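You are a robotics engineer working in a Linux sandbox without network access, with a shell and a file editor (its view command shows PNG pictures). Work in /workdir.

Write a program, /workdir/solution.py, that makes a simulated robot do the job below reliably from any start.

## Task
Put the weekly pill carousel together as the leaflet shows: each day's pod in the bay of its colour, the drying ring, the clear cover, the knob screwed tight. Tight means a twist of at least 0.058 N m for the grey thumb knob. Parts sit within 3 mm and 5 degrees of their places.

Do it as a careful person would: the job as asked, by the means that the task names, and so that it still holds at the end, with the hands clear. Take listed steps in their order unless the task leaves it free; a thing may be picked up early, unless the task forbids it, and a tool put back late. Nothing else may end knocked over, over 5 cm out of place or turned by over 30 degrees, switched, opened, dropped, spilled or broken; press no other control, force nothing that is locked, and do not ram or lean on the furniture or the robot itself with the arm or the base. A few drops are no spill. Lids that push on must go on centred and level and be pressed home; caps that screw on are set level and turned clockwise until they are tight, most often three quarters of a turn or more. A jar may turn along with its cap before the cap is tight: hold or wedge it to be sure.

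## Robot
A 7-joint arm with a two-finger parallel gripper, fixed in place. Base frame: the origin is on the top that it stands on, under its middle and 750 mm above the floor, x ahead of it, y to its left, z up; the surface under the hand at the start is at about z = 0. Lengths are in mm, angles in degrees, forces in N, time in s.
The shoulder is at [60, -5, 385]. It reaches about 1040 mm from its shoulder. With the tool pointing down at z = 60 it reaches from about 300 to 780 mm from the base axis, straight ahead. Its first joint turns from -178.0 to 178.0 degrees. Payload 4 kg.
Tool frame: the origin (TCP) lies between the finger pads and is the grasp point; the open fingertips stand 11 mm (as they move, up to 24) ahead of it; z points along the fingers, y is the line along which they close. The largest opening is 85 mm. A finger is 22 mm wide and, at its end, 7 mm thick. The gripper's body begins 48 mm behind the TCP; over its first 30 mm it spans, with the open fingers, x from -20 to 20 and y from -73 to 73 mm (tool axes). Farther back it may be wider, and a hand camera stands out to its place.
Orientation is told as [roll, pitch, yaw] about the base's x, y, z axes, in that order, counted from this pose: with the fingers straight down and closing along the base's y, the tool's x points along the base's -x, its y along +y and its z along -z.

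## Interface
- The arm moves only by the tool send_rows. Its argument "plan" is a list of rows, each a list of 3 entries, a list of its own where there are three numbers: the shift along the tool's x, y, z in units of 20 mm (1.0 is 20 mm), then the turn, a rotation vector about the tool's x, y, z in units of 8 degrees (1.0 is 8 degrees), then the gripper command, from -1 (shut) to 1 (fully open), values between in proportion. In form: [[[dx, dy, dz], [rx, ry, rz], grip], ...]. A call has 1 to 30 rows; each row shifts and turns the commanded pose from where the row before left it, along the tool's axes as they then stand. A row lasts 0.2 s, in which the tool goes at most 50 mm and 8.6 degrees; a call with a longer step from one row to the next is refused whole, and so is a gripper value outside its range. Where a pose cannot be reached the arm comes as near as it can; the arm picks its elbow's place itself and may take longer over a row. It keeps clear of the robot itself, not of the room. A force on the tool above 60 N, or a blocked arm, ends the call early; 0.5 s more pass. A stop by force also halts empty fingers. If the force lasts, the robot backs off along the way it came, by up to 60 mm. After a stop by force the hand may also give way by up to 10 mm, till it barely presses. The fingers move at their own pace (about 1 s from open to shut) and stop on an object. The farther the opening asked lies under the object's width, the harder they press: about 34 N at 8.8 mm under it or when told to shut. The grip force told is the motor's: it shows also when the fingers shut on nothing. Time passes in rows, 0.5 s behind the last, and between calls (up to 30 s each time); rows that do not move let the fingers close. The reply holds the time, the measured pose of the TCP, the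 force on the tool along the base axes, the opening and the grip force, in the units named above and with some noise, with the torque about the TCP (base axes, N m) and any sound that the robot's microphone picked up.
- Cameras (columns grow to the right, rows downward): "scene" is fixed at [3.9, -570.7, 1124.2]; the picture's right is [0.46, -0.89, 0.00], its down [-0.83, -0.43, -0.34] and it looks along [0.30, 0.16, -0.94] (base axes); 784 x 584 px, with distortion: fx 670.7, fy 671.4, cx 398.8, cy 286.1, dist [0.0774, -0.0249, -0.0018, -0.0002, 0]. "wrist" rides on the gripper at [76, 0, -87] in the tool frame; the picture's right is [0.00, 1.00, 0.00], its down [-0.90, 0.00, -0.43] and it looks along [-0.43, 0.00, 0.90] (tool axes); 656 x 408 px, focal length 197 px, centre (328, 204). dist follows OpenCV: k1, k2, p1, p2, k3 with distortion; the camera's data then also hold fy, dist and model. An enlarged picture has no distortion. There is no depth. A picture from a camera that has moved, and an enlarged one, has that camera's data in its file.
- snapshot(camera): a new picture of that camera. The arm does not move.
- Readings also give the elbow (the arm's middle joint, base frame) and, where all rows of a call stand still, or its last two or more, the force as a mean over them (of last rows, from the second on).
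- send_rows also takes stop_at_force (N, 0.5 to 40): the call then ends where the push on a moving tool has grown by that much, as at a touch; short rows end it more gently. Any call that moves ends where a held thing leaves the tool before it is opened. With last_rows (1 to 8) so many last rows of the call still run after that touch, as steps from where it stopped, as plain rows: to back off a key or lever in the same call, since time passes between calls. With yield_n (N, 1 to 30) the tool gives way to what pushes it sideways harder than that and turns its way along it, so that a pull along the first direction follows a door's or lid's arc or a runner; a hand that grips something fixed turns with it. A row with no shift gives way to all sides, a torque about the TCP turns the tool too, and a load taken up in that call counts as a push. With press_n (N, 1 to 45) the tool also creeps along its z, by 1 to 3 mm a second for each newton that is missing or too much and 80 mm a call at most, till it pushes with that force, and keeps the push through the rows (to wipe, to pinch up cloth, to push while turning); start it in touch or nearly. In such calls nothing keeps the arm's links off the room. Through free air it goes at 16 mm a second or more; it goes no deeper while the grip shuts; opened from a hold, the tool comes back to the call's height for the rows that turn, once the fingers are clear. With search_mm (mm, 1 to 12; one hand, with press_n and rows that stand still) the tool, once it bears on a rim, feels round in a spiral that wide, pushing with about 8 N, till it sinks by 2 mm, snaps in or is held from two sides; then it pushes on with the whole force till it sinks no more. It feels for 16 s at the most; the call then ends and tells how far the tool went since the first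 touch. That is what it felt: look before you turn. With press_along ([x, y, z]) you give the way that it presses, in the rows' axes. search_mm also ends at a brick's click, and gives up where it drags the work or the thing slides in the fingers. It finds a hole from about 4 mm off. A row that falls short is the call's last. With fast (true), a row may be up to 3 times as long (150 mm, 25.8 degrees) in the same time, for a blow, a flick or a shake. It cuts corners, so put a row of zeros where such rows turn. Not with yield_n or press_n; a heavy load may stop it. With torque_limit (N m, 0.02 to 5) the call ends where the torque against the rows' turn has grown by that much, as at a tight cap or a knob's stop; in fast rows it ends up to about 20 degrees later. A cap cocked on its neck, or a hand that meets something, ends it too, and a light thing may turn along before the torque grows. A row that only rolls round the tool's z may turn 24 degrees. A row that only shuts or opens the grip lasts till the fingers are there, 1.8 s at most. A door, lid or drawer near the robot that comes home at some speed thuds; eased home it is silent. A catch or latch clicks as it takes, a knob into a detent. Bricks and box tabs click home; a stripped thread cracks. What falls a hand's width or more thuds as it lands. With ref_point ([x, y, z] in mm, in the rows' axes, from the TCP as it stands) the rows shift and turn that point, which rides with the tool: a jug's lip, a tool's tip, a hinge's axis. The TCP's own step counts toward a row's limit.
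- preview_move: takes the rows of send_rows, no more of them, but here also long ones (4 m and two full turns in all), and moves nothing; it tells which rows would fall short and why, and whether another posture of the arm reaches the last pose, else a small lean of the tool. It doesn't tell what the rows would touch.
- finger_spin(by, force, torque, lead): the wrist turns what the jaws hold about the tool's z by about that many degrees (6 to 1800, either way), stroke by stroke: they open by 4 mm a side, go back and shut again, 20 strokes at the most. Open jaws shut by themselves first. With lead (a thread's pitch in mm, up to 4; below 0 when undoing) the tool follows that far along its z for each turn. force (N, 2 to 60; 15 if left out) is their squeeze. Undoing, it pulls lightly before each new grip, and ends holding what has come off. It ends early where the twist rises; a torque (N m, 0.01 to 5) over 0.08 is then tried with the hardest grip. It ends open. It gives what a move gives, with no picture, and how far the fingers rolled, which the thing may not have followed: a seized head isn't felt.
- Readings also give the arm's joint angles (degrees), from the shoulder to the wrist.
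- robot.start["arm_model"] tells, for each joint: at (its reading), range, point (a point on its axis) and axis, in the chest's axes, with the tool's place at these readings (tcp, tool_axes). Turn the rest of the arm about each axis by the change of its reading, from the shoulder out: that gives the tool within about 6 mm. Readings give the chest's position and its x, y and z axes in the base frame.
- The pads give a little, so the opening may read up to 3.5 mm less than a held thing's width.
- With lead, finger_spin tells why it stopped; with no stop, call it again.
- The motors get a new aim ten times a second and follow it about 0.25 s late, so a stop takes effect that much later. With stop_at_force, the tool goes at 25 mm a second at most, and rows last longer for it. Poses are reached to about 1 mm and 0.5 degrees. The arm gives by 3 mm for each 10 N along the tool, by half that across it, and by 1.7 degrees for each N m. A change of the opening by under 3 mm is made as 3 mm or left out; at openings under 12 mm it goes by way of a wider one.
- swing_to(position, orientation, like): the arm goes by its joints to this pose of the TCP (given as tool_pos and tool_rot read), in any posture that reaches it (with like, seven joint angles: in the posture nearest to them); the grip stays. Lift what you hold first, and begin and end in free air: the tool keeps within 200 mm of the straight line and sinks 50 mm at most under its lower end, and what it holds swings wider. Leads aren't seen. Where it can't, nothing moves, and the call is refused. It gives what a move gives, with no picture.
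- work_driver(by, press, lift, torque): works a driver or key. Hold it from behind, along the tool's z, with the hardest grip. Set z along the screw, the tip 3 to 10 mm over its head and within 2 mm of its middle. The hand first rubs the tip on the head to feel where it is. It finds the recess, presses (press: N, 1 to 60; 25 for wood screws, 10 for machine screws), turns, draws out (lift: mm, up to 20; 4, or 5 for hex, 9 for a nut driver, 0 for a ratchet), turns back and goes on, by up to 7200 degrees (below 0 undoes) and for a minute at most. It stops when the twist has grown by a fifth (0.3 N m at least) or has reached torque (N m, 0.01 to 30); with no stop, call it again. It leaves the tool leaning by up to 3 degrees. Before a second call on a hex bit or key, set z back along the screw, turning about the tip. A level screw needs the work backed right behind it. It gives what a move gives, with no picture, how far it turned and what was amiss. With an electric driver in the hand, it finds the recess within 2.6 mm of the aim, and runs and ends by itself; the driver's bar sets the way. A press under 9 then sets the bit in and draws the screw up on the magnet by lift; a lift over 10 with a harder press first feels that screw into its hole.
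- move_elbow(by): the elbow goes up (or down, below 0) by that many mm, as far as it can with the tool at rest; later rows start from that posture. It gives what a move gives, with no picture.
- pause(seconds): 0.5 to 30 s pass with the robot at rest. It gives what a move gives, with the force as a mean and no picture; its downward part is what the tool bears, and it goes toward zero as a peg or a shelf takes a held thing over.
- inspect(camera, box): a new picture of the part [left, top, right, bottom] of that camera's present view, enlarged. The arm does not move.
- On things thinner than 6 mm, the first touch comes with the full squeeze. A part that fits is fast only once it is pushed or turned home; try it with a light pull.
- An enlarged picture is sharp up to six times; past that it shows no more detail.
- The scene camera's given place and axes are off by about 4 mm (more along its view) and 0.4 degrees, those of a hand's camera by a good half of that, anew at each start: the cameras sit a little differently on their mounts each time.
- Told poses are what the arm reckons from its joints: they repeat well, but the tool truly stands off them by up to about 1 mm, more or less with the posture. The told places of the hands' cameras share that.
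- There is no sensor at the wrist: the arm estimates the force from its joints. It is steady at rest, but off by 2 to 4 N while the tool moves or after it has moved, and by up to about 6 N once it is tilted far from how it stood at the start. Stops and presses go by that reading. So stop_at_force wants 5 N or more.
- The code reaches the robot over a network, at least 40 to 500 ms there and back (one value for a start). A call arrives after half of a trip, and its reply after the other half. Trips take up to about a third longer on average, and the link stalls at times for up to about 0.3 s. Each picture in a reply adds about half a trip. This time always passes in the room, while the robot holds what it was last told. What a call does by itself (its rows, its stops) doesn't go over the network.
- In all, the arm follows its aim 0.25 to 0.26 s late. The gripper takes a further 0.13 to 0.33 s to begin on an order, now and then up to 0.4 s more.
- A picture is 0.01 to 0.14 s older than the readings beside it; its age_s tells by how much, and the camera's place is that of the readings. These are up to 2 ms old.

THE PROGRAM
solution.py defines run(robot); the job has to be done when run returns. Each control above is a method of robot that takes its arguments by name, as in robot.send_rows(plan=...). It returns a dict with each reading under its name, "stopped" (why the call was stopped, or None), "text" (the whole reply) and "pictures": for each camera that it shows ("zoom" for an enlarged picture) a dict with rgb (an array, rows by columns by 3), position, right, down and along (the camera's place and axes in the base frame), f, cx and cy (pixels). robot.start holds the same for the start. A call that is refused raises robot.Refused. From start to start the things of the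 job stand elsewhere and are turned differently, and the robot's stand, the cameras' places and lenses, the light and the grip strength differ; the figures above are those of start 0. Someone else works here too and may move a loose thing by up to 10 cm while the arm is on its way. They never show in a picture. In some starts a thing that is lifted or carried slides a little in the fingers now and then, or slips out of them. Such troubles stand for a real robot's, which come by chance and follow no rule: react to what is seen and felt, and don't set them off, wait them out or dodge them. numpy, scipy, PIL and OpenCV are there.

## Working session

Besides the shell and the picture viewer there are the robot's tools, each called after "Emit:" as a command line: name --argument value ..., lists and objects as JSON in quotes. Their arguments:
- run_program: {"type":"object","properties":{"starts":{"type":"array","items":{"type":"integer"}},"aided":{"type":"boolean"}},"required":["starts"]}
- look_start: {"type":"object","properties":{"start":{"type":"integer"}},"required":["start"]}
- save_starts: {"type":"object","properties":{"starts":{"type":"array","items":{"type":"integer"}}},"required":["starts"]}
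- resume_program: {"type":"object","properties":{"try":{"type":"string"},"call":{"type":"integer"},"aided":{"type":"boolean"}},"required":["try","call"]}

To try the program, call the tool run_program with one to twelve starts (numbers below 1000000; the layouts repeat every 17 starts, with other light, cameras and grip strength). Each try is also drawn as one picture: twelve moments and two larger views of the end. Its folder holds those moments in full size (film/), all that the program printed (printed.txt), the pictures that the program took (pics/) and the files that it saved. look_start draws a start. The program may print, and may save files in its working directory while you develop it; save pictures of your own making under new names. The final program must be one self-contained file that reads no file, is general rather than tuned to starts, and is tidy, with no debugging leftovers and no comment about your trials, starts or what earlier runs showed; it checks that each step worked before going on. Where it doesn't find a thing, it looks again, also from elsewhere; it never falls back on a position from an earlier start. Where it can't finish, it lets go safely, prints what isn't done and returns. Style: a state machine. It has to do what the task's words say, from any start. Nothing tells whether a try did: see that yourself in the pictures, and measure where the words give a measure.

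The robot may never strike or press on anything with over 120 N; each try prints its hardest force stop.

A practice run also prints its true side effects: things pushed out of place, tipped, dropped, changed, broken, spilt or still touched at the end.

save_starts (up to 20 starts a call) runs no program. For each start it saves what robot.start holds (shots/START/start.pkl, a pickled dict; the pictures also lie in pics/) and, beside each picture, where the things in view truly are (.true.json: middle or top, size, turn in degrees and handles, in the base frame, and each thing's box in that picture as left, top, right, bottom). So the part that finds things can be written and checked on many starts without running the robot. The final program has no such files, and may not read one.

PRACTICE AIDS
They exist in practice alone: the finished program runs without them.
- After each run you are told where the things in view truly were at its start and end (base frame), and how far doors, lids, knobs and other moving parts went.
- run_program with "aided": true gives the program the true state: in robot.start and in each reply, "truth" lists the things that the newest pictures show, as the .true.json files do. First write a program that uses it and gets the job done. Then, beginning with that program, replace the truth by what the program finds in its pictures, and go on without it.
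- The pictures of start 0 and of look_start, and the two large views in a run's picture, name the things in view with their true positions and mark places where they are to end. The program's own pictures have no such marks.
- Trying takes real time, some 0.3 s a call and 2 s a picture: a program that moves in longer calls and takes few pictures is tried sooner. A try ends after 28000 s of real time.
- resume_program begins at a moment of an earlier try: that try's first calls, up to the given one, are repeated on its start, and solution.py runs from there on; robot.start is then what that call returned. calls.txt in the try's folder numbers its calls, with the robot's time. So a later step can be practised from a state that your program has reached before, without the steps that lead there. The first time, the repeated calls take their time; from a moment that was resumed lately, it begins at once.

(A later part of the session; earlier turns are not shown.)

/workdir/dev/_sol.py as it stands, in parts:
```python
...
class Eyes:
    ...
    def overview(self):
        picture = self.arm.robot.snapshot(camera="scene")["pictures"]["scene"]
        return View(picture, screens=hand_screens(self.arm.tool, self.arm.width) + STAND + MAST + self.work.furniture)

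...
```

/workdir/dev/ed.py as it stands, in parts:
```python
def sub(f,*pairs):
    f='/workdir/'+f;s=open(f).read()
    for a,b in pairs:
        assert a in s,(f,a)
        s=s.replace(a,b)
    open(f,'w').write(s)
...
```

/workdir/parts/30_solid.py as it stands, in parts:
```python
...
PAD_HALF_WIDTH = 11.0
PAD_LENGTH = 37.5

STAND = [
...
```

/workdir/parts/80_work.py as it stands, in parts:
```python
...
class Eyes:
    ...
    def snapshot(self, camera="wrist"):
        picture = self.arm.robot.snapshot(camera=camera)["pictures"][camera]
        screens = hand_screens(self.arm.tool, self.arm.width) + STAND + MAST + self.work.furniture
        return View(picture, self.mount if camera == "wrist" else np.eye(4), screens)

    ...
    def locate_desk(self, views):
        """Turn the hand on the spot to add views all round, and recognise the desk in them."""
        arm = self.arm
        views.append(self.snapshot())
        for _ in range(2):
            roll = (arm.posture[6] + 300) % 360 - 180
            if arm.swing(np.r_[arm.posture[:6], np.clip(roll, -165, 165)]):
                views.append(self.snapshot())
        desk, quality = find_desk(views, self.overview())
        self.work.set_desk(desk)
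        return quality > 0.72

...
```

```bash
cd /workdir; cat parts/60_find.py; cat dev/x_log.py dev/lg.py dev/common.py dev/ed.py dev/pv.py dev/build.py dev/load.py
```

```text
# ----------------------------------------------------------------------------
# Finding the desk, the base and the parts
# ----------------------------------------------------------------------------

def plane_grid(x0, x1, y0, y1, step, z=0.0):
    x, y = np.meshgrid(np.arange(x0, x1, step), np.arange(y0, y1, step))
    return np.stack([x, y, np.full(x.shape, z)], -1).astype(float)


def within(outline, points, border=0.0):
    """Which points lie in a rectangle, grown by the border."""
    return ((points[..., :2] > outline[0] - border) & (points[..., :2] < outline[2] + border)).all(-1)


class Desk:
    """The edges by which the workplace is recognised."""

    middle = np.r_[DESK.mean(0), 0]

    def __init__(self):
        self.lines = joined([dotted(at_height(DESK, 0)[[3, 0, 1, 2]], 20, closed=False),
                             dotted(at_height(MAT, 0), 15),
                             dotted(at_height(ORGANISER, 0)[:2], 10, closed=False),
                             dotted(at_height(ORGANISER, ORGANISER_HEIGHT)[[2, 3, 0]], 10, closed=False)])
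        self.screens = [Prism(pose(), ORGANISER, 0, ORGANISER_HEIGHT, -3), leaflet(pose()), shelf(pose())]

    def edges(self, eye):
        points, tangents = self.lines
        shown = ~np.any([solid.hides(eye, points) for solid in self.screens], axis=0)
        return points[shown], tangents[shown]


def guess_desk(views, count):
    """The likeliest poses of the desk, going by its dark mat alone."""
    cell = 15.0
    ground = plane_grid(-1500, 1800, -1700, 1700, cell)
    darkness, looks = np.zeros((2, *ground.shape[:2]))
    for view in views:
        seen = view.sees(ground) & (unit(view.eye - ground)[..., 2] > 0.35)
        colour = view.sample(cv2.blur(view.rgb, (3, 3)), view.project(ground)) + 1.0
        light = colour.max(2)
        seen &= light - colour.min(2) < 0.33 * np.maximum(light, 60)
        darkness += seen * np.tanh(5 * np.log(0.52 * np.percentile(view.rgb.max(2), 80) / light))
        looks += seen
    darkness = np.float32(darkness / np.maximum(looks, 2))
    patch = plane_grid(-840, 841, -840, 841, cell)
    guesses = []
    for yaw in np.arange(0.0, 360.0, 3.0):
        local = patch @ turn(Z, yaw) + Desk.middle
        expected = np.where(within(MAT, local), 1.5, -1.0 * within(DESK, local) - 0.5 * within(MAT, local, 120))
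        expected[within(rectangle(-150, 600, -120, 210), local)] = 0
        score = cv2.matchTemplate(darkness, np.float32(expected), cv2.TM_CCORR)
        spot = np.unravel_index(score.argmax(), score.shape)
        guesses.append((score[spot], pose(turn(Z, yaw), ground[spot] - patch[0, 0]) @ shift(-Desk.middle)))
    scores = np.array([score for score, _ in guesses])
    return [guesses[i][1] for i in np.argsort(-scores) if scores[i] == np.roll(scores, 3 - i)[:7].max()][:count]


def find_desk(views, scene):
    """Pose of the desk and the share of its edges that the wrist's views and the scene camera bear out."""
    model, flat = Desk(), (200, 200, 0.01, 0.001, 0.001, 20)

    def refined(guess):
        return fit(model, guess, views, flat, (60, 45, 30, 20, 12, 8))[0]

    def hits(frame):
        apparent = fit(model, frame, [scene], (4, 4, 4, 0.2, 0.2, 0.2), (25, 12, 8))[0]
        return np.r_[confirmed(model, frame, views, 7.0), confirmed(model, apparent, [scene], 5.0)]

    guesses = guess_desk(views + [scene], 3) + guess_desk([scene], 2) + guess_desk(views, 2)
    rough = distinct(map(refined, guesses))
    fine = distinct(refined(frame @ shift(step * X)) for frame in rough for step in range(-320, 321, 80))
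    best = max(fine, key=lambda frame: np.where(hits(frame), 1, -1.5).sum())
    return best, hits(best).sum() / max(len(hits(best)), 200)


DAYS = ("Monday", "Tuesday", "Wednesday", "Thursday", "Friday", "Saturday", "Sunday")
HUES = np.array([358, 27, 53, 112, 176, 220, 280])
HUE_SPREADS = np.array([16, 13, 14, 30, 21, 20, 30])
LEAST_SATURATIONS = np.array([0.5, 0.66, 0.6, 0.4, 0.45, 0.56, 0.4])


def hue_and_saturation(view, white):
    balanced = cv2.GaussianBlur(view.rgb.astype(np.float32) / np.float32(white), (0, 0), 0.8)
    hue, _, value = cv2.split(cv2.cvtColor(balanced, cv2.COLOR_RGB2HSV))
    return hue, (value - balanced.min(2)) / np.maximum(value, 32)


def day_masks(view, white):
    """For each day, where the picture has its colour."""
    hue, saturation = hue_and_saturation(view, white)
    return [((abs((hue - centre + 180) % 360 - 180) < spread) & (saturation > least)).astype(np.uint8)
            for centre, spread, least in zip(HUES, HUE_SPREADS, LEAST_SATURATIONS)]


def wood_mask(view, white):
    hue, saturation = hue_and_saturation(view, white)
    return ((abs(hue - 36) < 14) & (saturation > 0.33) & (saturation < 0.68)).astype(np.float32)


def spot_base(view, desk, base, white):
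    """The rough pose of a wheel of the seven colours, and how well the picture shows it (0 to 1)."""
    cell = 4.0
    ground = apply(desk, plane_grid(*DESK[[0, 2]].T.ravel(), cell))
    colours = []
    for day, mask in enumerate(day_masks(view, white)):
        points = ground + (base.FLOOR + POD.height * (day in base.pods)) * Z
        colours.append(cv2.blur(view.sample(np.float32(mask), view.project(points)) * view.sees(points), (11, 11)))
    best = (desk, 0.0)
    for yaw in np.arange(0.0, 360.0, 4.0):
        offsets = np.rint(52 / cell * compass(yaw + base.BAY_STEP * np.arange(7))).astype(int)
        score = np.mean([np.roll(colour, (-dy, -dx), (0, 1)) for colour, (dx, dy, _) in zip(colours, offsets)], 0)
        spot = np.unravel_index(score.argmax(), score.shape)
        best = best_of([best, (pose(desk[:3, :3] @ turn(Z, yaw), ground[spot]), score[spot])])
    return best


def spot_parts(view, desk, masks):
    """Rough places of likely parts: (day, point) for a coloured blob, (None, point) for a small disc."""
    cell = 2.0
    plane = apply(desk, plane_grid(*DESK[[0, 2]].T.ravel(), cell, 25.0))
    pixels = view.project(plane)
    seen = view.sees(plane[::2, ::2]) & (unit(view.eye - plane[::2, ::2])[..., 2] > 0.55)
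    seen = cv2.resize(np.uint8(seen), plane.shape[1::-1], interpolation=cv2.INTER_NEAREST)
    inner = cv2.erode(seen, np.ones((15, 15), np.uint8)) > 0
    spots, coloured = [], np.zeros(seen.shape, np.float32)
    for day, mask in enumerate(masks):
        flat = cv2.morphologyEx(view.sample(mask, pixels) * seen, cv2.MORPH_CLOSE, np.ones((5, 5), np.uint8))
        coloured += flat
        _, _, stats, centres = cv2.connectedComponentsWithStats(flat)
        for area, (column, row) in zip(stats[1:, 4] * cell ** 2, np.rint(centres[1:]).astype(int)):
            if area > 600 and inner[row, column]:
                spots.append((day, plane[row, column]))
    maps = edge_maps(view.sample(view.channels, pixels) / 2)
    angles = np.arange(24) * 15.0
    score = np.max([np.mean([np.roll(maps[k % 12], (-dy, -dx), (0, 1))
                             for k, (dx, dy, _) in enumerate(np.rint(radius / cell * compass(angles)).astype(int))], 0)
                    for radius in (14.5, 16.5, 18.5)], 0)
    score *= inner & (cv2.blur(coloured, (11, 11)) < 0.3)
    peaks = np.argwhere((score > 0.5) & (score == cv2.dilate(score, np.ones((15, 15), np.uint8))))
    return spots + [(None, plane[tuple(peak)]) for peak in sorted(peaks, key=lambda p: -score[tuple(p)])[:8]]


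def resting_rotations(shape, tumbled):
    """Rotations in which a part may lie: upright or leaning a little or, if tumbled, any other way."""
    if tumbled:
        leans = [(40, 45), (60, 30), (90, 15)] if shape.round else [(32, 45), (55, 45)]
    else:
        leans = [(0, 360), (14, 60), (27, 30)] if shape.round else [(0, 360), (14, 60)]
    tilts = [turn(compass(way), lean) for lean, step in leans for way in np.arange(0.0, 360.0, step)]
    if shape.round:
        return tilts
    if tumbled:
        tilts += [align(-compass(face), Z) for face in (-115.7, -14, 0, 14, 115.7, 180)]
    return [turn(Z, yaw) @ tilt for tilt in tilts for yaw in np.arange(0.0, 360.0, 10.0)]


def above_desk(shape):
    """A restraint for fit(): no part sinks into the desk."""
    return lambda frame: [min(0, frame[2, 3], apply(frame, shape.handle.rings[0])[:, 2].min()) / 0.5]


def search(shape, view, centre, leeway, tumbled=False):
    """Best pose of a part that lies about the centre, with its support."""
    rotations = resting_rotations(shape, tumbled)
    guesses = likely_poses(shape.handle, view, view.channels / 2, centre, rotations, leeway, 5)
    return settle(shape.handle, guesses, [view], above_desk(shape))


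import pickle,time,traceback,functools
np.set_printoptions(precision=1,suppress=True,linewidth=200)
_log=open('log.txt','w');_T={};_A=[None]
def P(*a): print(*a,file=_log,flush=True)
def _tn(part): return {'the drying ring':'drying ring','the cover':'clear cover','the knob':'grey thumb knob'}.get(part.name,part.name.lower().replace("'s",""))
def _err(part,f):
    t=_T.get(_tn(part));c=apply(f,part.shape.height/2*Z);s=f"c{c} yaw{heading(f[:3,0]):.0f} tilt{angle_between(f[:3,2],Z):.1f}"
    return s+(f" ERR{c-t['centre']} tyaw{t['yaw']} ttilt{t['tilt']}" if t else '')
def _wrap(cls,name,after):
    f=getattr(cls,name)
    @functools.wraps(f)
    def g(s,*a,**k):
        r=f(s,*a,**k);m=after(s,r,*a,**k)
        if m: P('   ',m)
        return r
    setattr(cls,name,g)
_Q=[];_fit=fit;_settle=settle
def settle(*a,**k):
    n=len(_Q);r=_settle(*a,**k);del _Q[n:];_Q.append(r[1]);return r
def fit(*a,**k):
    r=_fit(*a,**k);_Q.append(r[1]);return r
def _q():
    s=f"q{max(_Q,default=0):.2f}/{len(_Q)} pic{_N[0]}";_Q.clear();return s
_N=[0]
_wrap(Eyes,'examine',lambda s,r,w,p,parts,*a,**k:f"examine {p} -> {r[1].name+' '+_err(r[1],r[3]) if r[1] else None} {r[2]:.2f} {_q()}")
_wrap(Eyes,'measure',lambda s,r,p:f"measure {r} {_err(p,p.frame) if p.frame is not None else ''} {_q()}")
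_wrap(Eyes,'confirm',lambda s,r,p,*a:f"confirm {r} {_q()}")
_wrap(Eyes,'in_hand',lambda s,r,w:f"in_hand {r} {_err(s.work.hold.part,s.arm.tool@inverse(s.work.hold.tool))} hold{s.work.hold.tool[:3,3]} {angle_between(s.work.hold.tool[:3,2],-Z):.1f} {_q()}")
_wrap(Eyes,'sight_base',lambda s,r,*a,**k:f"base {None if r[1] is None else (r[1][:3,3],round(float(heading(r[1][:3,0]))+90,1))} {_q()}"+(f" true{_T['pill carousel base']['centre'][:2]}{_T['pill carousel base']['yaw']}" if 'pill carousel base' in _T else ''))
_wrap(Eyes,'calibrate',lambda s,r,*a:f"calibrate {r} {s.mount[:3,3]} {rotation_vector(s.mount[:3,:3])*10}/10 white{s.white*100}")
_wrap(Eyes,'locate_desk',lambda s,r,*a:f"desk {r} {s.work.desk[:2,3]} {heading(s.work.desk[:3,0]):.1f} {_q()}")
_wrap(Eyes,'in_place',lambda s,r,p,*a:f"in_place {None if r is None else ((inverse(p.seat)@r@shift(p.shape.middle))[:3,3]-p.shape.middle,rotation_vector((inverse(p.seat)@r)[:3,:3]))} {_q()} {_T.get(_tn(p),{}).get('centre')} {_T.get(_tn(p),{}).get('tilt')}")
_wrap(Arm,'travel',lambda s,r,sp,q,g:None if r else f"TRAVEL FAILED to {g[:3,3]} {q}")
class _R:
    def __init__(s,r): s.r=r;s.start=r.start;s.Refused=r.Refused;s.n=0
    def __getattr__(s,n):
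        def f(**k):
            s.n+=1
            try: r=getattr(s.r,n)(**k)
            except s.Refused as e: P('    REFUSED',n,e);raise
            _T.update({t['name']:t for t in r.get('truth') or []})
            if r.get('pictures'): _N[0]+=1
            if n not in('snapshot','inspect') and (r['stopped'] or n not in('swing_to','send_rows') or len(k)>1 and n=='send_rows' or 'sound' in r['text'] or 'heard' in r['text']):
                P(f"    #{s.n} {n} { {a:b for a,b in k.items() if a not in('plan','like','orientation')} } pos{r['tool_pos']} F{r['contact_force']} M{r['torque']} w{r['width']} STOP {r['stopped']}",*( [r['text']] if n=='finger_spin' or 'search_mm' in k else [l for l in r['text'].split('\n') if 'sound' in l or 'heard' in l]))
            return r
        return f
def _state(name):
    f=getattr(Assembly,name)
    @functools.wraps(f)
    def g(s):
        P(f"[{s.arm.reading['clock']:.0f}s cpu{time.process_time():.0f} #{s.arm.robot.n}] {name} {s.part.name if s.part else ''} w{s.arm.width}")
        r=f(s)
        if name=='approach' and s.visit: P(f"    hold w{s.planned_hold.width} asm{s.planned_hold.for_assembly} tilt{angle_between(s.planned_hold.tool[:3,2],-Z):.0f} open{s.visit.opening} cost{s.visit.cost:.0f} q{s.visit.posture.round()}")
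        if name in('next_part','find_parts') or (name=='line_up' and s.part is s.work.knob):
            w=s.work;pickle.dump(dict(desk=w.desk,base=w.base_frame,mount=s.eyes.mount,white=s.eyes.white,maps=(w.wood,w.clutter,w.weight),pods=w.base.pods,parts=[(p.frame,p.fitted) for p in w.parts]),open(f'state{s.arm.robot.n}.pkl','wb'))
        return r
    setattr(Assembly,name,g)
import inspect as _i
for _n,_f in list(vars(Assembly).items()):
    if callable(_f) and len(_i.signature(_f).parameters)==1 and _n not in('run','holding','let_go'): _state(_n)
_run=run
def run(robot):
    try: _run(_R(robot))
    except Exception: P(traceback.format_exc());print('CRASH')
import sys,re
# condensed log: one line per part with the states, plus anything unusual
for run in sys.argv[1:]:
    print('==',run);cur=None;line='';last=None
    for n,l in enumerate(open(f'/workdir/runs/{run}/log.txt'),1):
        m=re.match(r"\[(\d+)s cpu(\d+) #(\d+)\] (\w+) (.*) w",l)
        if m:
            if m[5]!=cur:
                if line: print(line)
                cur=m[5];line=f"L{n} {m[1]}s cpu{m[2]} #{m[3]} {cur[:10]}:"
            line+=' '+{'measure':'m','approach':'a','grasp':'g','carry':'c','line_up':'l','insert':'i','check':'k','next_part':''}.get(m[4],m[4].upper());continue
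        odd=any(k in l for k in ('False','FAILED','REFUSED','Traceback','Error','base None','in_place None','sound','heard')) and 'asmFalse' not in l
        if 'STOP' in l and 'STOP None' not in l: odd=True
        e=re.search(r"ERR\[([^\]]*)\]",l)
        if e and ('measure' in l or 'in_hand' in l) and max(abs(float(x)) for x in e[1].split())>1.8: odd=True
        if e and max(abs(float(x)) for x in e[1].split())>8: odd=True
        q=re.search(r" q(\d\.\d\d)/",l)
        if q and float(q[1])<.72 and not any(k in l for k in('examine','desk')): odd=True
        h=re.search(r"hold w(\S+) asm\w+ tilt(\d+) open(\S+) cost(\d+)",l)
        if h: line+=f"(t{h[2]},c{h[4]})"
        if odd: print(f"   L{n}",re.sub(r' +',' ',l.strip())[:210])
    print(line)
import pickle,numpy as np,json,cv2
from scipy.spatial.transform import Rotation as Rot
np.set_printoptions(precision=2,suppress=True,linewidth=170)
ROOM={}
for s in (1,4,5,8,9,10,12,14,15): ROOM[s]=(330,663,0)
for s in (0,6): ROOM[s]=(663,-230,-90)
for s in (2,3,7): ROOM[s]=(737.5,200.5,-45)
ROOM[11]=(663,270,-90);ROOM[13]=(613,-380,-90);ROOM[16]=(663,-330,-90)
def Rz(a): return Rot.from_euler('z',a,degrees=True).as_matrix()
def start(s): return pickle.load(open(f'/workdir/shots/{s}/start.pkl','rb'))
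def truth(s):
    a={}
    for c in ('scene','wrist'):
        a.update({t['name']:t for t in json.load(open(f'/workdir/shots/{s}/pics/000_{c}.true.json'))['things']})
    return a
def proj(c,P):
    d=np.asarray(P,float)-c['position'];z=d@c['along'];z=np.where(z>1,z,np.nan)
    x=d@c['right']/z;y=d@c['down']/z
    if 'dist' in c:
        k1,k2,p1,p2,k3=c['dist'];r=x*x+y*y;g=1+k1*r+k2*r*r+k3*r**3
        x,y=x*g+2*p1*x*y+p2*(r+2*x*x),y*g+p1*(r+2*y*y)+2*p2*x*y
        x=np.where(r<3,x,np.nan)
    return np.nan_to_num(np.stack([c['cx']+c['f']*x,c['cy']+c.get('fy',c['f'])*y],-1),nan=-9)
def ortho(c,T,z,x0,x1,y0,y1,res,grid=100):
    X,Y=np.meshgrid(np.arange(x0,x1,res),np.arange(y1,y0,-res))
    P=np.stack([X,Y,X*0+z],-1)@Rz(T[2]).T+[T[0],T[1],0]
    u=proj(c,P).astype(np.float32)
    im=cv2.remap(np.ascontiguousarray(c['rgb'][:,:,::-1]),u[...,0],u[...,1],cv2.INTER_LINEAR)
    im=(255*(im/255.)**.7).astype(np.uint8)
    if grid:
        for x in range(int(np.ceil(x0/grid)*grid),int(x1),grid):
            i=int((x-x0)/res);im[::4,i]=(0,255,255);cv2.putText(im,str(x),(i+2,10),0,.35,(0,255,255))
        for y in range(int(np.ceil(y0/grid)*grid)+grid,int(y1),grid):
            i=int((y1-y)/res);im[i,::4]=(0,255,255);cv2.putText(im,str(y),(2,i-2),0,.35,(0,255,255))
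    return im
import glob
def pics(run,n=None):
    out=[]
    for f in sorted(glob.glob(f'/workdir/runs/{run}/pics/*.png'),key=lambda f:int(f.split("/")[-1].split("_")[0]))[:n]:
        p={k:(np.array(v) if isinstance(v,list) else v) for k,v in json.load(open(f[:-3]+'json')).items()}
        p['rgb']=cv2.imread(f)[:,:,::-1].copy();p['name']=f.split('/')[-1][:-4]
        if 'dist' not in p:
            Rc=np.c_[p['right'],p['down'],p['along']];Rt=np.c_[[0,1,0],[-.9021,0,-.4314],[-.4314,0,.9021]]
            R=Rot.from_matrix(Rc@Rt.T).as_matrix();T=np.eye(4);T[:3,:3]=R;T[:3,3]=p['position']-R@[75,0,-87.5];p['tool']=T
        out.append(p)
    return out
def show(im,g=.75): return (255*(im[:,:,::-1]/255.)**g).astype(np.uint8).copy()
def dots(im,U,col=(255,0,255),r=1):
    for u in U:
        if np.isfinite(u).all() and abs(u).max()<5000: cv2.circle(im,tuple(int(x) for x in u*16),int(16*r),col,-1,cv2.LINE_AA,4)
    return im
def sheet(ims,n,name='a',sc=1):
    h=max(i.shape[0] for i in ims);w=max(i.shape[1] for i in ims)
    ims=[np.pad(i,((0,h-i.shape[0]),(0,w-i.shape[1]),(0,0))) for i in ims]
    ims+= [ims[0]*0]*(-len(ims)%n)
    im=np.vstack([np.hstack(ims[i:i+n]) for i in range(0,len(ims),n)])
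    cv2.imwrite(f'/workdir/v/{name}.png',cv2.resize(im,None,fx=sc,fy=sc,interpolation=cv2.INTER_AREA))
def pic(run,n):
    f=sorted(glob.glob(f'/workdir/runs/{run}/pics/*.png'),key=lambda f:int(f.split('/')[-1].split('_')[0]))[1+n]
    p={k:(np.array(v) if isinstance(v,list) else v) for k,v in json.load(open(f[:-3]+'json')).items()}
    p['rgb']=cv2.imread(f)[:,:,::-1].copy()
    Rc=np.c_[p['right'],p['down'],p['along']];Rt=np.c_[[0,1,0],[-.9021,0,-.4314],[-.4314,0,.9021]]
    R=Rot.from_matrix(Rc@Rt.T).as_matrix();T=np.eye(4);T[:3,:3]=R;T[:3,3]=p['position']-R@[75,0,-87.5];p['tool']=T
    return p
def state(run,k=-1): return pickle.load(open(sorted(glob.glob(f'/workdir/runs/{run}/state*.pkl'),key=lambda f:int(f.split('state')[-1][:-4]))[k],'rb'))
def sub(f,*pairs):
    f='/workdir/'+f;s=open(f).read()
    for a,b in pairs:
        assert a in s,(f,a)
        s=s.replace(a,b)
    open(f,'w').write(s)
def span(f,a,b,new):
    f='/workdir/'+f;s=open(f).read();i=s.index(a);j=s.index(b,i+1) if b else len(s)
    open(f,'w').write(s[:i]+new+s[j:])
import sys
from common import *
run=sys.argv[1];fs=sorted(glob.glob(f'/workdir/runs/{run}/pics/*.png'),key=lambda f:int(f.split('/')[-1].split('_')[0]))[1:]
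ims=[]
for n in sys.argv[2:]:
    im=cv2.imread(fs[int(n)]);k=min(440/im.shape[1],330/im.shape[0]);im=cv2.resize(show(im[:,:,::-1]),None,fx=k,fy=k,interpolation=cv2.INTER_AREA);cv2.putText(im,n,(2,14),0,.5,(0,255,255));ims.append(im)
sheet(ims,min(3,len(ims)))
import glob,sys
src=''.join(open(f).read() for f in sorted(glob.glob('/workdir/parts/*.py')))
for f in sys.argv[1:]: src+='\n\n'+open(f).read()
open('/workdir/solution.py','w').write(src)
compile(src,'s','exec')
import glob,types,sys
def load(upto='99'):
    src=''.join(open(f).read() for f in sorted(glob.glob('/workdir/parts/*.py')) if f.split('/')[-1][:2]<=upto)
    open('/workdir/dev/_sol.py','w').write(src)
    import importlib,_sol
    return importlib.reload(_sol)
```

```bash
cd /workdir; cat > dev/lint.py <<'E'
import ast,builtins,glob,re,symtable
src=''.join(open(f).read() for f in sorted(glob.glob('/workdir/parts/*.py')))
t=ast.parse(src);st=symtable.symtable(src,'s','exec')
G={s.get_name() for s in st.get_symbols() if s.is_assigned() or s.is_imported() or s.is_namespace()}
used=set()
def walk(tb):
    for s in tb.get_symbols():
        if s.is_referenced() and (s.is_global() or tb is st):
            used.add(s.get_name())
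            if s.get_name() not in G and not hasattr(builtins,s.get_name()): print('undefined',s.get_name(),'in',tb.get_name())
        if tb.get_type()=='function' and s.is_local() and not s.is_referenced() and s.get_name() not in('_','self','.0') and not any(s.get_name() in [x.get_name() for x in c.get_symbols()] for c in tb.get_children()): print('unused local',s.get_name(),tb.get_name())
    for c in tb.get_children(): walk(c)
walk(st);print('unused globals',G-used-{'run'})
alls=set()
for c in t.body:
    if isinstance(c,ast.ClassDef):
        d={n.name for n in c.body if isinstance(n,ast.FunctionDef)}|{n.id for b in c.body if not isinstance(b,ast.FunctionDef) for n in ast.walk(b) if isinstance(n,ast.Name) and isinstance(n.ctx,ast.Store)}
        at=[n for n in ast.walk(c) if isinstance(n,ast.Attribute) and isinstance(n.value,ast.Name) and n.value.id=='self']
        d|={n.attr for n in at if isinstance(n.ctx,ast.Store)};alls|=d
        for n in at:
            if n.attr not in d: print('no attr',c.name,n.attr)
        c.d=d
C={c.name:c.d for c in t.body if isinstance(c,ast.ClassDef)}
for v,c in dict(arm='Arm',work='Workplace',eyes='Eyes',hold='Hold',part='Part',visit='Visit',kinematics='Kinematics').items():
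    for a in set(re.findall(r'\b%s\.([a-zA-Z_]+)'%v,src)):
        if a not in C[c]: print('no attr',v,a)
ld={n.attr for n in ast.walk(t) if isinstance(n,ast.Attribute) and isinstance(n.ctx,ast.Load)}
print('unused attrs',{a for a in alls-ld if not a.startswith('__')})
print('long',[i for i,l in enumerate(src.split('\n'),1) if len(l)>120], 'lines',src.count('\n'))
E
cd dev; python3 - <<'E'
from ed import *
sub('parts/80_work.py',('self.overview()','self.snapshot("scene")'))
sub('parts/30_solid.py',('PAD_LENGTH = 37.5\n',''))
E
cd ..; python3 dev/lint.py; python3 dev/build.py dev/x_log.py; ls runs | tail -5
```

```text
unused local outer hand_balls
unused local inner hand_balls
unused local points __init__
unused local normals __init__
unused local frame solids
unused local margin solids
unused local frame solids
unused local margin solids
unused local misses robust_step
unused local restraint robust_step
unused local step lambda
unused local base calibrate
unused local step misses
unused local xy edge_maps
unused local sureness edge_maps
unused local eye edges
unused local hue day_masks
unused local saturation day_masks
unused local maps spot_parts
unused local angles spot_parts
unused local ready route
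unused local but loose
unused local held missing
unused local out look_at
unused local R look_at
unused local rotations sight_base
unused local rim calibrate
unused local pivot in_hand
unused globals set()
unused attrs {'tight', 'SWIVELS'}
long [1194, 1329, 1434, 1438, 1614] lines 1771
008_start50
008_start54
009_start42
010_start42
010_start46
```

```bash
cd /workdir; sed -i "/unused local/d" dev/lint.py
```

```text
(no output)
```

Emit:
run_program --starts '[42,46]' --aided true

```text
start 42: the program ran to its end; ended at 174 s after 137 calls; force stops 0; side effects: none; picture: runs/011_start42/film.png
truly, at the start (base frame, mm): pill carousel base middle [491.0, 401.0, 40.0], turned -25.0 degrees; monday pod middle [333.0, 507.0, 17.0], turned -17.0 degrees; tuesday pod middle [496.0, 235.0, 17.0], turned -160.0 degrees; wednesday pod middle [501.0, 135.0, 17.0], turned -5.0 degrees; thursday pod middle [357.0, 123.0, 17.0], turned -123.0 degrees; friday pod middle [176.0, 128.0, 17.0], turned 17.0 degrees; saturday pod middle [289.0, 399.0, 26.0], turned -20.0 degrees; sunday pod middle [103.0, 442.0, 22.0], turned -34.0 degrees; drying ring middle [689.0, 30.0, 12.0], turned 162.0 degrees; clear cover middle [750.0, 411.0, 31.0], turned 9.0 degrees; grey thumb knob middle [584.0, 231.0, 9.0], turned -40.0 degrees; pod board middle [214.0, 348.0, 5.0], turned -4.0 degrees; upper organiser drawer middle [248.0, 660.0, 67.0], slid to 0.0 (shut 0.0, open 130.0); desk organiser middle [330.0, 663.0, 55.0], turned 0.0 degrees; lower organiser drawer middle [248.0, 659.0, 17.0], slid to 1.5 (shut 0.0, open 130.0); carousel leaflet middle [680.0, 628.0, 134.0], turned 0.0 degrees
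truly, at the end (base frame, mm): pill carousel base middle [491.0, 401.0, 40.0], turned -25.0 degrees; monday pod middle [333.0, 507.0, 17.0], turned -17.0 degrees; tuesday pod middle [496.0, 235.0, 17.0], turned -160.0 degrees; wednesday pod middle [514.0, 152.0, 19.0], turned -21.0 degrees; thursday pod middle [357.0, 123.0, 17.0], turned -123.0 degrees; friday pod middle [176.0, 128.0, 17.0], turned 17.0 degrees; saturday pod middle [289.0, 399.0, 26.0], turned -20.0 degrees; sunday pod middle [103.0, 442.0, 22.0], turned -34.0 degrees; drying ring middle [689.0, 30.0, 12.0], turned 162.0 degrees; clear cover middle [750.0, 411.0, 31.0], turned 9.0 degrees; grey thumb knob middle [584.0, 231.0, 9.0], turned -40.0 degrees; cover board middle [795.0, 326.0, 5.0], turned -1.0 degrees; pod board middle [214.0, 348.0, 5.0], turned -4.0 degrees; carousel leaflet middle [680.0, 628.0, 134.0], turned 0.0 degrees
truly, parts that move: upper organiser drawer slides from 0 (shut) to 130 (open) mm: 0 at the start, 0 to 0 on the way, 0 at the end; lower organiser drawer slides from 0 (shut) to 130 (open) mm: 1.5 at the start, 1.5 to 1.5 on the way, 1.5 at the end
Not done: Wednesday's pod, Tuesday's pod, Monday's pod, Sunday's pod, Saturday's pod, Friday's pod, Thursday's pod, the drying ring, the cover, the knob

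start 46: the program ran to its end; ended at 514 s after 399 calls; force stops 0; side effects: none; picture: runs/011_start46/film.png
truly, at the start (base frame, mm): pill carousel base middle [474.0, 394.0, 40.0], turned 19.0 degrees; monday pod middle [242.0, 515.0, 17.0], turned -49.0 degrees; tuesday pod middle [527.0, 244.0, 17.0], turned -167.0 degrees; wednesday pod middle [646.0, 154.0, 17.0], turned -25.0 degrees; thursday pod middle [99.0, 432.0, 23.0], turned -119.0 degrees; friday pod middle [370.0, 94.0, 17.0], turned 87.0 degrees; saturday pod middle [319.0, 218.0, 26.0], turned -73.0 degrees; sunday pod middle [175.0, 325.0, 26.0], turned -57.0 degrees; drying ring middle [649.0, 360.0, 17.0], turned -100.0 degrees; clear cover middle [901.0, 209.0, 29.0], turned 111.0 degrees; grey thumb knob middle [746.0, 159.0, 18.0], turned -120.0 degrees; clear tape middle [64.0, 296.0, 9.0]; upper organiser drawer middle [248.0, 660.0, 67.0], slid to 0.0 (shut 0.0, open 130.0); pod board middle [224.0, 326.0, 5.0], turned 3.0 degrees; white plastic pouch middle [-2.0, 296.0, 6.0]; lower organiser drawer middle [248.0, 659.0, 17.0], slid to 1.5 (shut 0.0, open 130.0)
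truly, at the end (base frame, mm): pill carousel base middle [540.0, 391.0, 40.0], turned 18.0 degrees; monday pod middle [555.0, 343.0, 31.0], turned -72.0 degrees; tuesday pod middle [513.0, 349.0, 31.0], turned -123.0 degrees; wednesday pod middle [490.0, 388.0, 31.0], turned -175.0 degrees; thursday pod middle [99.0, 432.0, 23.0], turned -119.0 degrees; friday pod middle [441.0, 287.0, 23.0], turned -80.0 degrees; saturday pod middle [584.0, 417.0, 31.0], turned 31.0 degrees; sunday pod middle [588.0, 374.0, 31.0], turned -20.0 degrees; drying ring middle [649.0, 360.0, 17.0], turned -100.0 degrees; clear cover middle [901.0, 209.0, 29.0], turned 111.0 degrees; grey thumb knob middle [746.0, 159.0, 18.0], turned -120.0 degrees; pod board middle [224.0, 326.0, 5.0], turned 3.0 degrees; cover board middle [777.0, 291.0, 5.0], turned 5.0 degrees; carousel leaflet middle [687.0, 620.0, 134.0], turned -1.0 degrees; clear tape middle [64.0, 296.0, 9.0]; desk organiser middle [330.0, 663.0, 55.0], turned 0.0 degrees
truly, parts that move: upper organiser drawer slides from 0 (shut) to 130 (open) mm: 0 at the start, 0 to 0 on the way, 0 at the end; lower organiser drawer slides from 0 (shut) to 130 (open) mm: 1.5 at the start, 1.5 to 1.5 on the way, 1.5 at the end; binder clip jaw turns from 0 (shut) to 40 (open) degrees: -0 at the start, -0 to -0 on the way, -0 at the end
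Not done: Friday's pod, Thursday's pod, the drying ring, the cover, the knob
```

```bash
cd /workdir; python3 dev/lg.py 011_start42 011_start46
```

```text
== 011_start42
L1 0s cpu0 #0 : FIND_DESK FIND_BASE FIND_PARTS 
   L34 #61 send_rows {} pos[500.5, 130.7, 95.9] F[-2.6, 0.5, -0.1] M[-0.15, -0.27, -0.1] w36.4 STOP stopped in row 9: the held thing left the tool; the commanded pose is now the measured one
L23 68s cpu19 #44 Wednesday': m a(t15,c29) g c LOST m FIND_AGAIN m a(t15,c29) m a(t15,c29) m a(t15,c29) m a(t15,c29) m a(t15,c29) m a(t15,c29) m a(t15,c29) m a(t15,c29) m a(t15,c29) m a(t15,c29) GIVE_UP
== 011_start46
   L5 base None q0.13/4 pic10 true[540.0, 391.0]18.0
   L6 base None q0.18/4 pic12 true[540.0, 391.0]18.0
   L7 base None q0.13/4 pic14 true[540.0, 391.0]18.0
   L8 base None q0.22/4 pic16 true[540.0, 391.0]18.0
   L9 calibrate False [0. 0. 0.] [0. 0. 0.]/10 white[100. 100. 100.]
L1 0s cpu0 #0 : FIND_DESK FIND_BASE FIND_BASE FIND_PARTS 
L29 136s cpu29 #82 Wednesday': m a(t30,c42) g c l i k 
L53 185s cpu33 #121 Tuesday's : m a(t0,c0) g c l i k 
   L90 #182 send_rows {'stop_at_force': 8.0} pos[389.6, 315.4, 44.0] F[1.8, -2.6, 1.9] M[0.21, 0.34, 0.24] w45.5 STOP stopped in row 13: the force on the tool changed by as much as was asked; the commanded pose now li
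L77 224s cpu37 #159 Monday's p: m a(t30,c51) g c SET_ASIDE m a(t0,c2) g c l i k 
L115 305s cpu45 #223 Sunday's p: m a(t15,c24) g c l i k 
L139 351s cpu49 #262 Saturday's: m a(t15,c22) g c l i k 
   L177 #324 swing_to {'position': [476.4998654742284, 372.8219442317598, 188.9796178749462]} pos[468.8, 261.6, 140.8] F[-0.3, -0.3, 2.6] M[0.01, -0.17, -0.16] w36.3 STOP the held thing left the tool; the commanded pos
   L178 TRAVEL FAILED to [551. 439.5 109. ] [ 36.7 76.5 -0. 27.5 -10.7 87. -42.8]
L165 399s cpu54 #305 Friday's p: m a(t15,c21) g c LOST m FIND_AGAIN m a(t15,c20) m a(t15,c20) m a(t15,c20) m a(t15,c20) m a(t15,c20) m a(t15,c20) m a(t15,c20) m a(t15,c20) m a(t15,c20) m a(t15,c20) GIVE_UP
```

```bash
cd /workdir; sed -n 23,62p runs/011_start42/log.txt | cut -c1-260; echo; sed -n 170,200p runs/011_start46/log.txt | cut -c1-260; tail -5 runs/011_start42/calls.txt | cut -c1-300
```

```text
[68s cpu19 #44] measure Wednesday's pod w85.3
    examine [500.9 134.9  17. ] -> Wednesday's pod c[500.9 135.   17.7] yaw-5 tilt0.3 ERR[-0.1 -0.   0.7] tyaw-5.0 ttilt0 0.92 q0.92/1 pic34
    examine [665.3  58.5  25. ] -> None 0.00 q0.67/4 pic36
    examine [500.9 135.   17.7] -> Wednesday's pod c[501.2 135.2  17.4] yaw-5 tilt0.4 ERR[0.2 0.2 0.4] tyaw-5.0 ttilt0 0.91 q0.91/1 pic37
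    measure True c[501.  135.   17.5] yaw-5 tilt0.2 ERR[ 0.  -0.   0.5] tyaw-5.0 ttilt0 q0.90/1 pic37
[77s cpu21 #52] approach Wednesday's pod w85.3
    confirm True q1.00/1 pic39
    hold w46.0 asmTrue tilt15 open68.0 cost29 q[  9.  45.   5. 110. -41.  29. -64.]
[87s cpu22 #56] grasp Wednesday's pod w68.3
    #57 send_rows {'stop_at_force': 8.0} pos[500.9, 131.1, 45.6] F[-1.5, 0.2, 2.1] M[-0.17, -0.06, 0.01] w68.3 STOP None
    confirm True q1.00/1 pic41
    #61 send_rows {} pos[500.5, 130.7, 95.9] F[-2.6, 0.5, -0.1] M[-0.15, -0.27, -0.1] w36.4 STOP stopped in row 9: the held thing left the tool; the commanded pose is now the measured one
[95s cpu22 #61] carry Wednesday's pod w36.4
[95s cpu22 #61] lost Wednesday's pod w36.4
[97s cpu22 #62] measure Wednesday's pod w36.4
[98s cpu22 #63] find_again Wednesday's pod w85.3
    examine [515.5 152.8  25. ] -> Wednesday's pod c[510.6 153.2  22.5] yaw-18 tilt90.8 ERR[-3.4  1.2  3.5] tyaw-21.0 ttilt90 0.86 q0.86/2 pic43
[102s cpu23 #66] measure Wednesday's pod w85.3
    examine [510.6 153.2  22.5] -> Wednesday's pod c[513.9 152.3  20.3] yaw-21 tilt90.0 ERR[-0.1  0.3  1.3] tyaw-21.0 ttilt90 0.97 q0.97/2 pic45
    examine [513.9 152.3  20.3] -> Wednesday's pod c[513.9 152.1  19.1] yaw-22 tilt90.2 ERR[-0.1  0.1  0.1] tyaw-21.0 ttilt90 0.95 q0.95/2 pic47
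    measure True c[513.9 152.3  19.5] yaw-22 tilt90.1 ERR[-0.1  0.3  0.5] tyaw-21.0 ttilt90 q0.95/1 pic47
[109s cpu26 #73] approach Wednesday's pod w85.3
    hold w46.0 asmTrue tilt15 open68.0 cost29 q[  9.  45.   5. 110. -41.  29. -64.]
[109s cpu26 #73] measure Wednesday's pod w85.3
    examine [513.9 152.3  19.5] -> Wednesday's pod c[513.9 152.   19.1] yaw-22 tilt90.3 ERR[-0.1  0.   0.1] tyaw-21.0 ttilt90 0.97 q0.97/2 pic49
    examine [513.9 152.   19.1] -> Wednesday's pod c[514.1 152.1  18.7] yaw-21 tilt90.5 ERR[ 0.1  0.1 -0.3] tyaw-21.0 ttilt90 0.89 q0.89/2 pic51
    measure True c[513.9 152.1  19.2] yaw-21 tilt89.9 ERR[-0.1  0.1  0.2] tyaw-21.0 ttilt90 q0.93/1 pic51
[116s cpu29 #80] approach Wednesday's pod w85.3
    hold w46.0 asmTrue tilt15 open68.0 cost29 q[  9.  45.   5. 110. -41.  29. -64.]
[116s cpu29 #80] measure Wednesday's pod w85.3
    examine [513.9 152.1  19.2] -> Wednesday's pod c[514.1 152.1  20.1] yaw-21 tilt89.9 ERR[0.1 0.1 1.1] tyaw-21.0 ttilt90 0.97 q0.97/2 pic53
    examine [514.1 152.1  20.1] -> Wednesday's pod c[514.2 151.9  19.3] yaw-21 tilt90.2 ERR[ 0.2 -0.1  0.3] tyaw-21.0 ttilt90 0.98 q0.98/2 pic55
    measure True c[514.1 152.2  19.9] yaw-21 tilt89.9 ERR[0.1 0.2 0.9] tyaw-21.0 ttilt90 q0.97/1 pic55
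[123s cpu31 #87] approach Wednesday's pod w85.3
    hold w46.0 asmTrue tilt15 open68.0 cost29 q[  9.  45.   5. 110. -41.  29. -64.]
[123s cpu31 #87] measure Wednesday's pod w85.3
    examine [514.1 152.2  19.9] -> Wednesday's pod c[514.2 151.9  19.3] yaw-21 tilt90.2 ERR[ 0.2 -0.1  0.3] tyaw-21.0 ttilt90 0.98 q0.98/2 pic57
    examine [673.3  58.5  25. ] -> None 0.00 q0.57/4 pic59
    examine [514.2 151.9  19.3] -> Wednesday's pod c[514.1 152.   19.9] yaw-21 tilt89.8 ERR[0.1 0.  0.9] tyaw-21.0 ttilt90 0.98 q0.98/2 pic60
    measure True c[514.1 152.1  19.7] yaw-21 tilt89.9 ERR[0.1 0.1 0.7] tyaw-21.0 ttilt90 q0.98/1 pic60

    confirm True q1.00/1 pic182
    hold w46.0 asmTrue tilt15 open68.0 cost21 q[ 13.  44.   1. 114.  -7.  38.  -8.]
[417s cpu57 #316] grasp Friday's pod w68.3
    #317 send_rows {'stop_at_force': 8.0} pos[373.9, 94.0, 44.3] F[0.8, -0.4, 1.5] M[-0.07, -0.15, 0.05] w68.3 STOP None
    confirm True q0.98/1 pic184
[424s cpu57 #321] carry Friday's pod w45.5
    in_hand True c[369.1  94.8  67.2] yaw87 tilt0.3 ERR[-0.9  0.8  0.2] tyaw87.0 ttilt0 hold[-0.5 -4.4 45. ] 15.3 q0.97/1 pic186
    #324 swing_to {'position': [476.4998654742284, 372.8219442317598, 188.9796178749462]} pos[468.8, 261.6, 140.8] F[-0.3, -0.3, 2.6] M[0.01, -0.17, -0.16] w36.3 STOP the held thing left the tool; the commanded pose is now the measured one
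    TRAVEL FAILED to [551.  439.5 109. ] [ 36.7  76.5  -0.   27.5 -10.7  87.  -42.8]
[427s cpu57 #324] lost Friday's pod w36.3
[429s cpu57 #325] measure Friday's pod w36.3
[431s cpu57 #326] find_again Friday's pod w84.8
    examine [440.6 285.2  25. ] -> Friday's pod c[441.6 287.7  23.8] yaw-81 tilt90.1 ERR[0.6 0.7 0.8] tyaw-80.0 ttilt90 0.97 q0.97/2 pic188
[433s cpu58 #329] measure Friday's pod w85.1
    examine [441.6 287.7  23.8] -> Friday's pod c[441.2 287.7  22.9] yaw-78 tilt89.8 ERR[ 0.2  0.7 -0.1] tyaw-80.0 ttilt90 0.99 q0.99/2 pic190
    examine [441.2 287.7  22.9] -> Friday's pod c[440.6 287.9  23.3] yaw-80 tilt90.0 ERR[-0.4  0.9  0.3] tyaw-80.0 ttilt90 0.93 q0.93/2 pic192
    measure True c[440.9 287.6  22.5] yaw-79 tilt89.9 ERR[-0.1  0.6 -0.5] tyaw-80.0 ttilt90 q0.95/1 pic192
[441s cpu61 #336] approach Friday's pod w84.8
    hold w46.0 asmTrue tilt15 open85.0 cost20 q[ 37.  76.  -0.  28. -11.  87. -43.]
[441s cpu61 #336] measure Friday's pod w84.8
    examine [440.9 287.6  22.5] -> Friday's pod c[440.4 288.   24.5] yaw-81 tilt90.0 ERR[-0.6  1.   1.5] tyaw-80.0 ttilt90 0.93 q0.93/2 pic194
    examine [440.4 288.   24.5] -> Friday's pod c[440.7 287.7  22.8] yaw-79 tilt89.9 ERR[-0.3  0.7 -0.2] tyaw-80.0 ttilt90 0.99 q0.99/2 pic196
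    measure True c[440.7 287.8  22.9] yaw-81 tilt90.0 ERR[-0.3  0.8 -0.1] tyaw-80.0 ttilt90 q0.96/1 pic196
[449s cpu64 #343] approach Friday's pod w84.8
    hold w46.0 asmTrue tilt15 open85.0 cost20 q[ 37.  76.  -0.  28. -11.  87. -43.]
[449s cpu65 #343] measure Friday's pod w84.8
    examine [440.7 287.8  22.9] -> Friday's pod c[441.  287.6  22.9] yaw-78 tilt89.9 ERR[-0.   0.6 -0.1] tyaw-80.0 ttilt90 0.99 q0.99/2 pic198
    examine [441.  287.6  22.9] -> Friday's pod c[440.7 288.   23.6] yaw-79 tilt89.9 ERR[-0.3  1.   0.6] tyaw-80.0 ttilt90 0.93 q0.93/2 pic200
    measure True c[440.9 287.7  22.9] yaw-81 tilt90.0 ERR[-0.1  0.7 -0.1] tyaw-80.0 ttilt90 q0.95/1 pic200
[457s cpu67 #350] approach Friday's pod w84.8
    hold w46.0 asmTrue tilt15 open85.0 cost20 q[ 37.  76.  -0.  28. -11.  87. -43.]
133 169.7 s snapshot
134 170.1 s inspect
135 173.4 s swing_to
136 173.5 s snapshot
137 173.8 s inspect
```

```bash
cd /workdir/dev; python3 pv.py 011_start42 37 41 45 47 49 51; cp ../v/a.png ../v/b.png; python3 pv.py 011_start46 186 188 190 192 194 196; python3 -c "
import cv2,numpy as np
cv2.imwrite('../v/a.png',np.vstack([cv2.resize(cv2.imread('../v/%s.png'%n),(1200,600)) for n in 'ba']))"
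```

```text
(no output)
```

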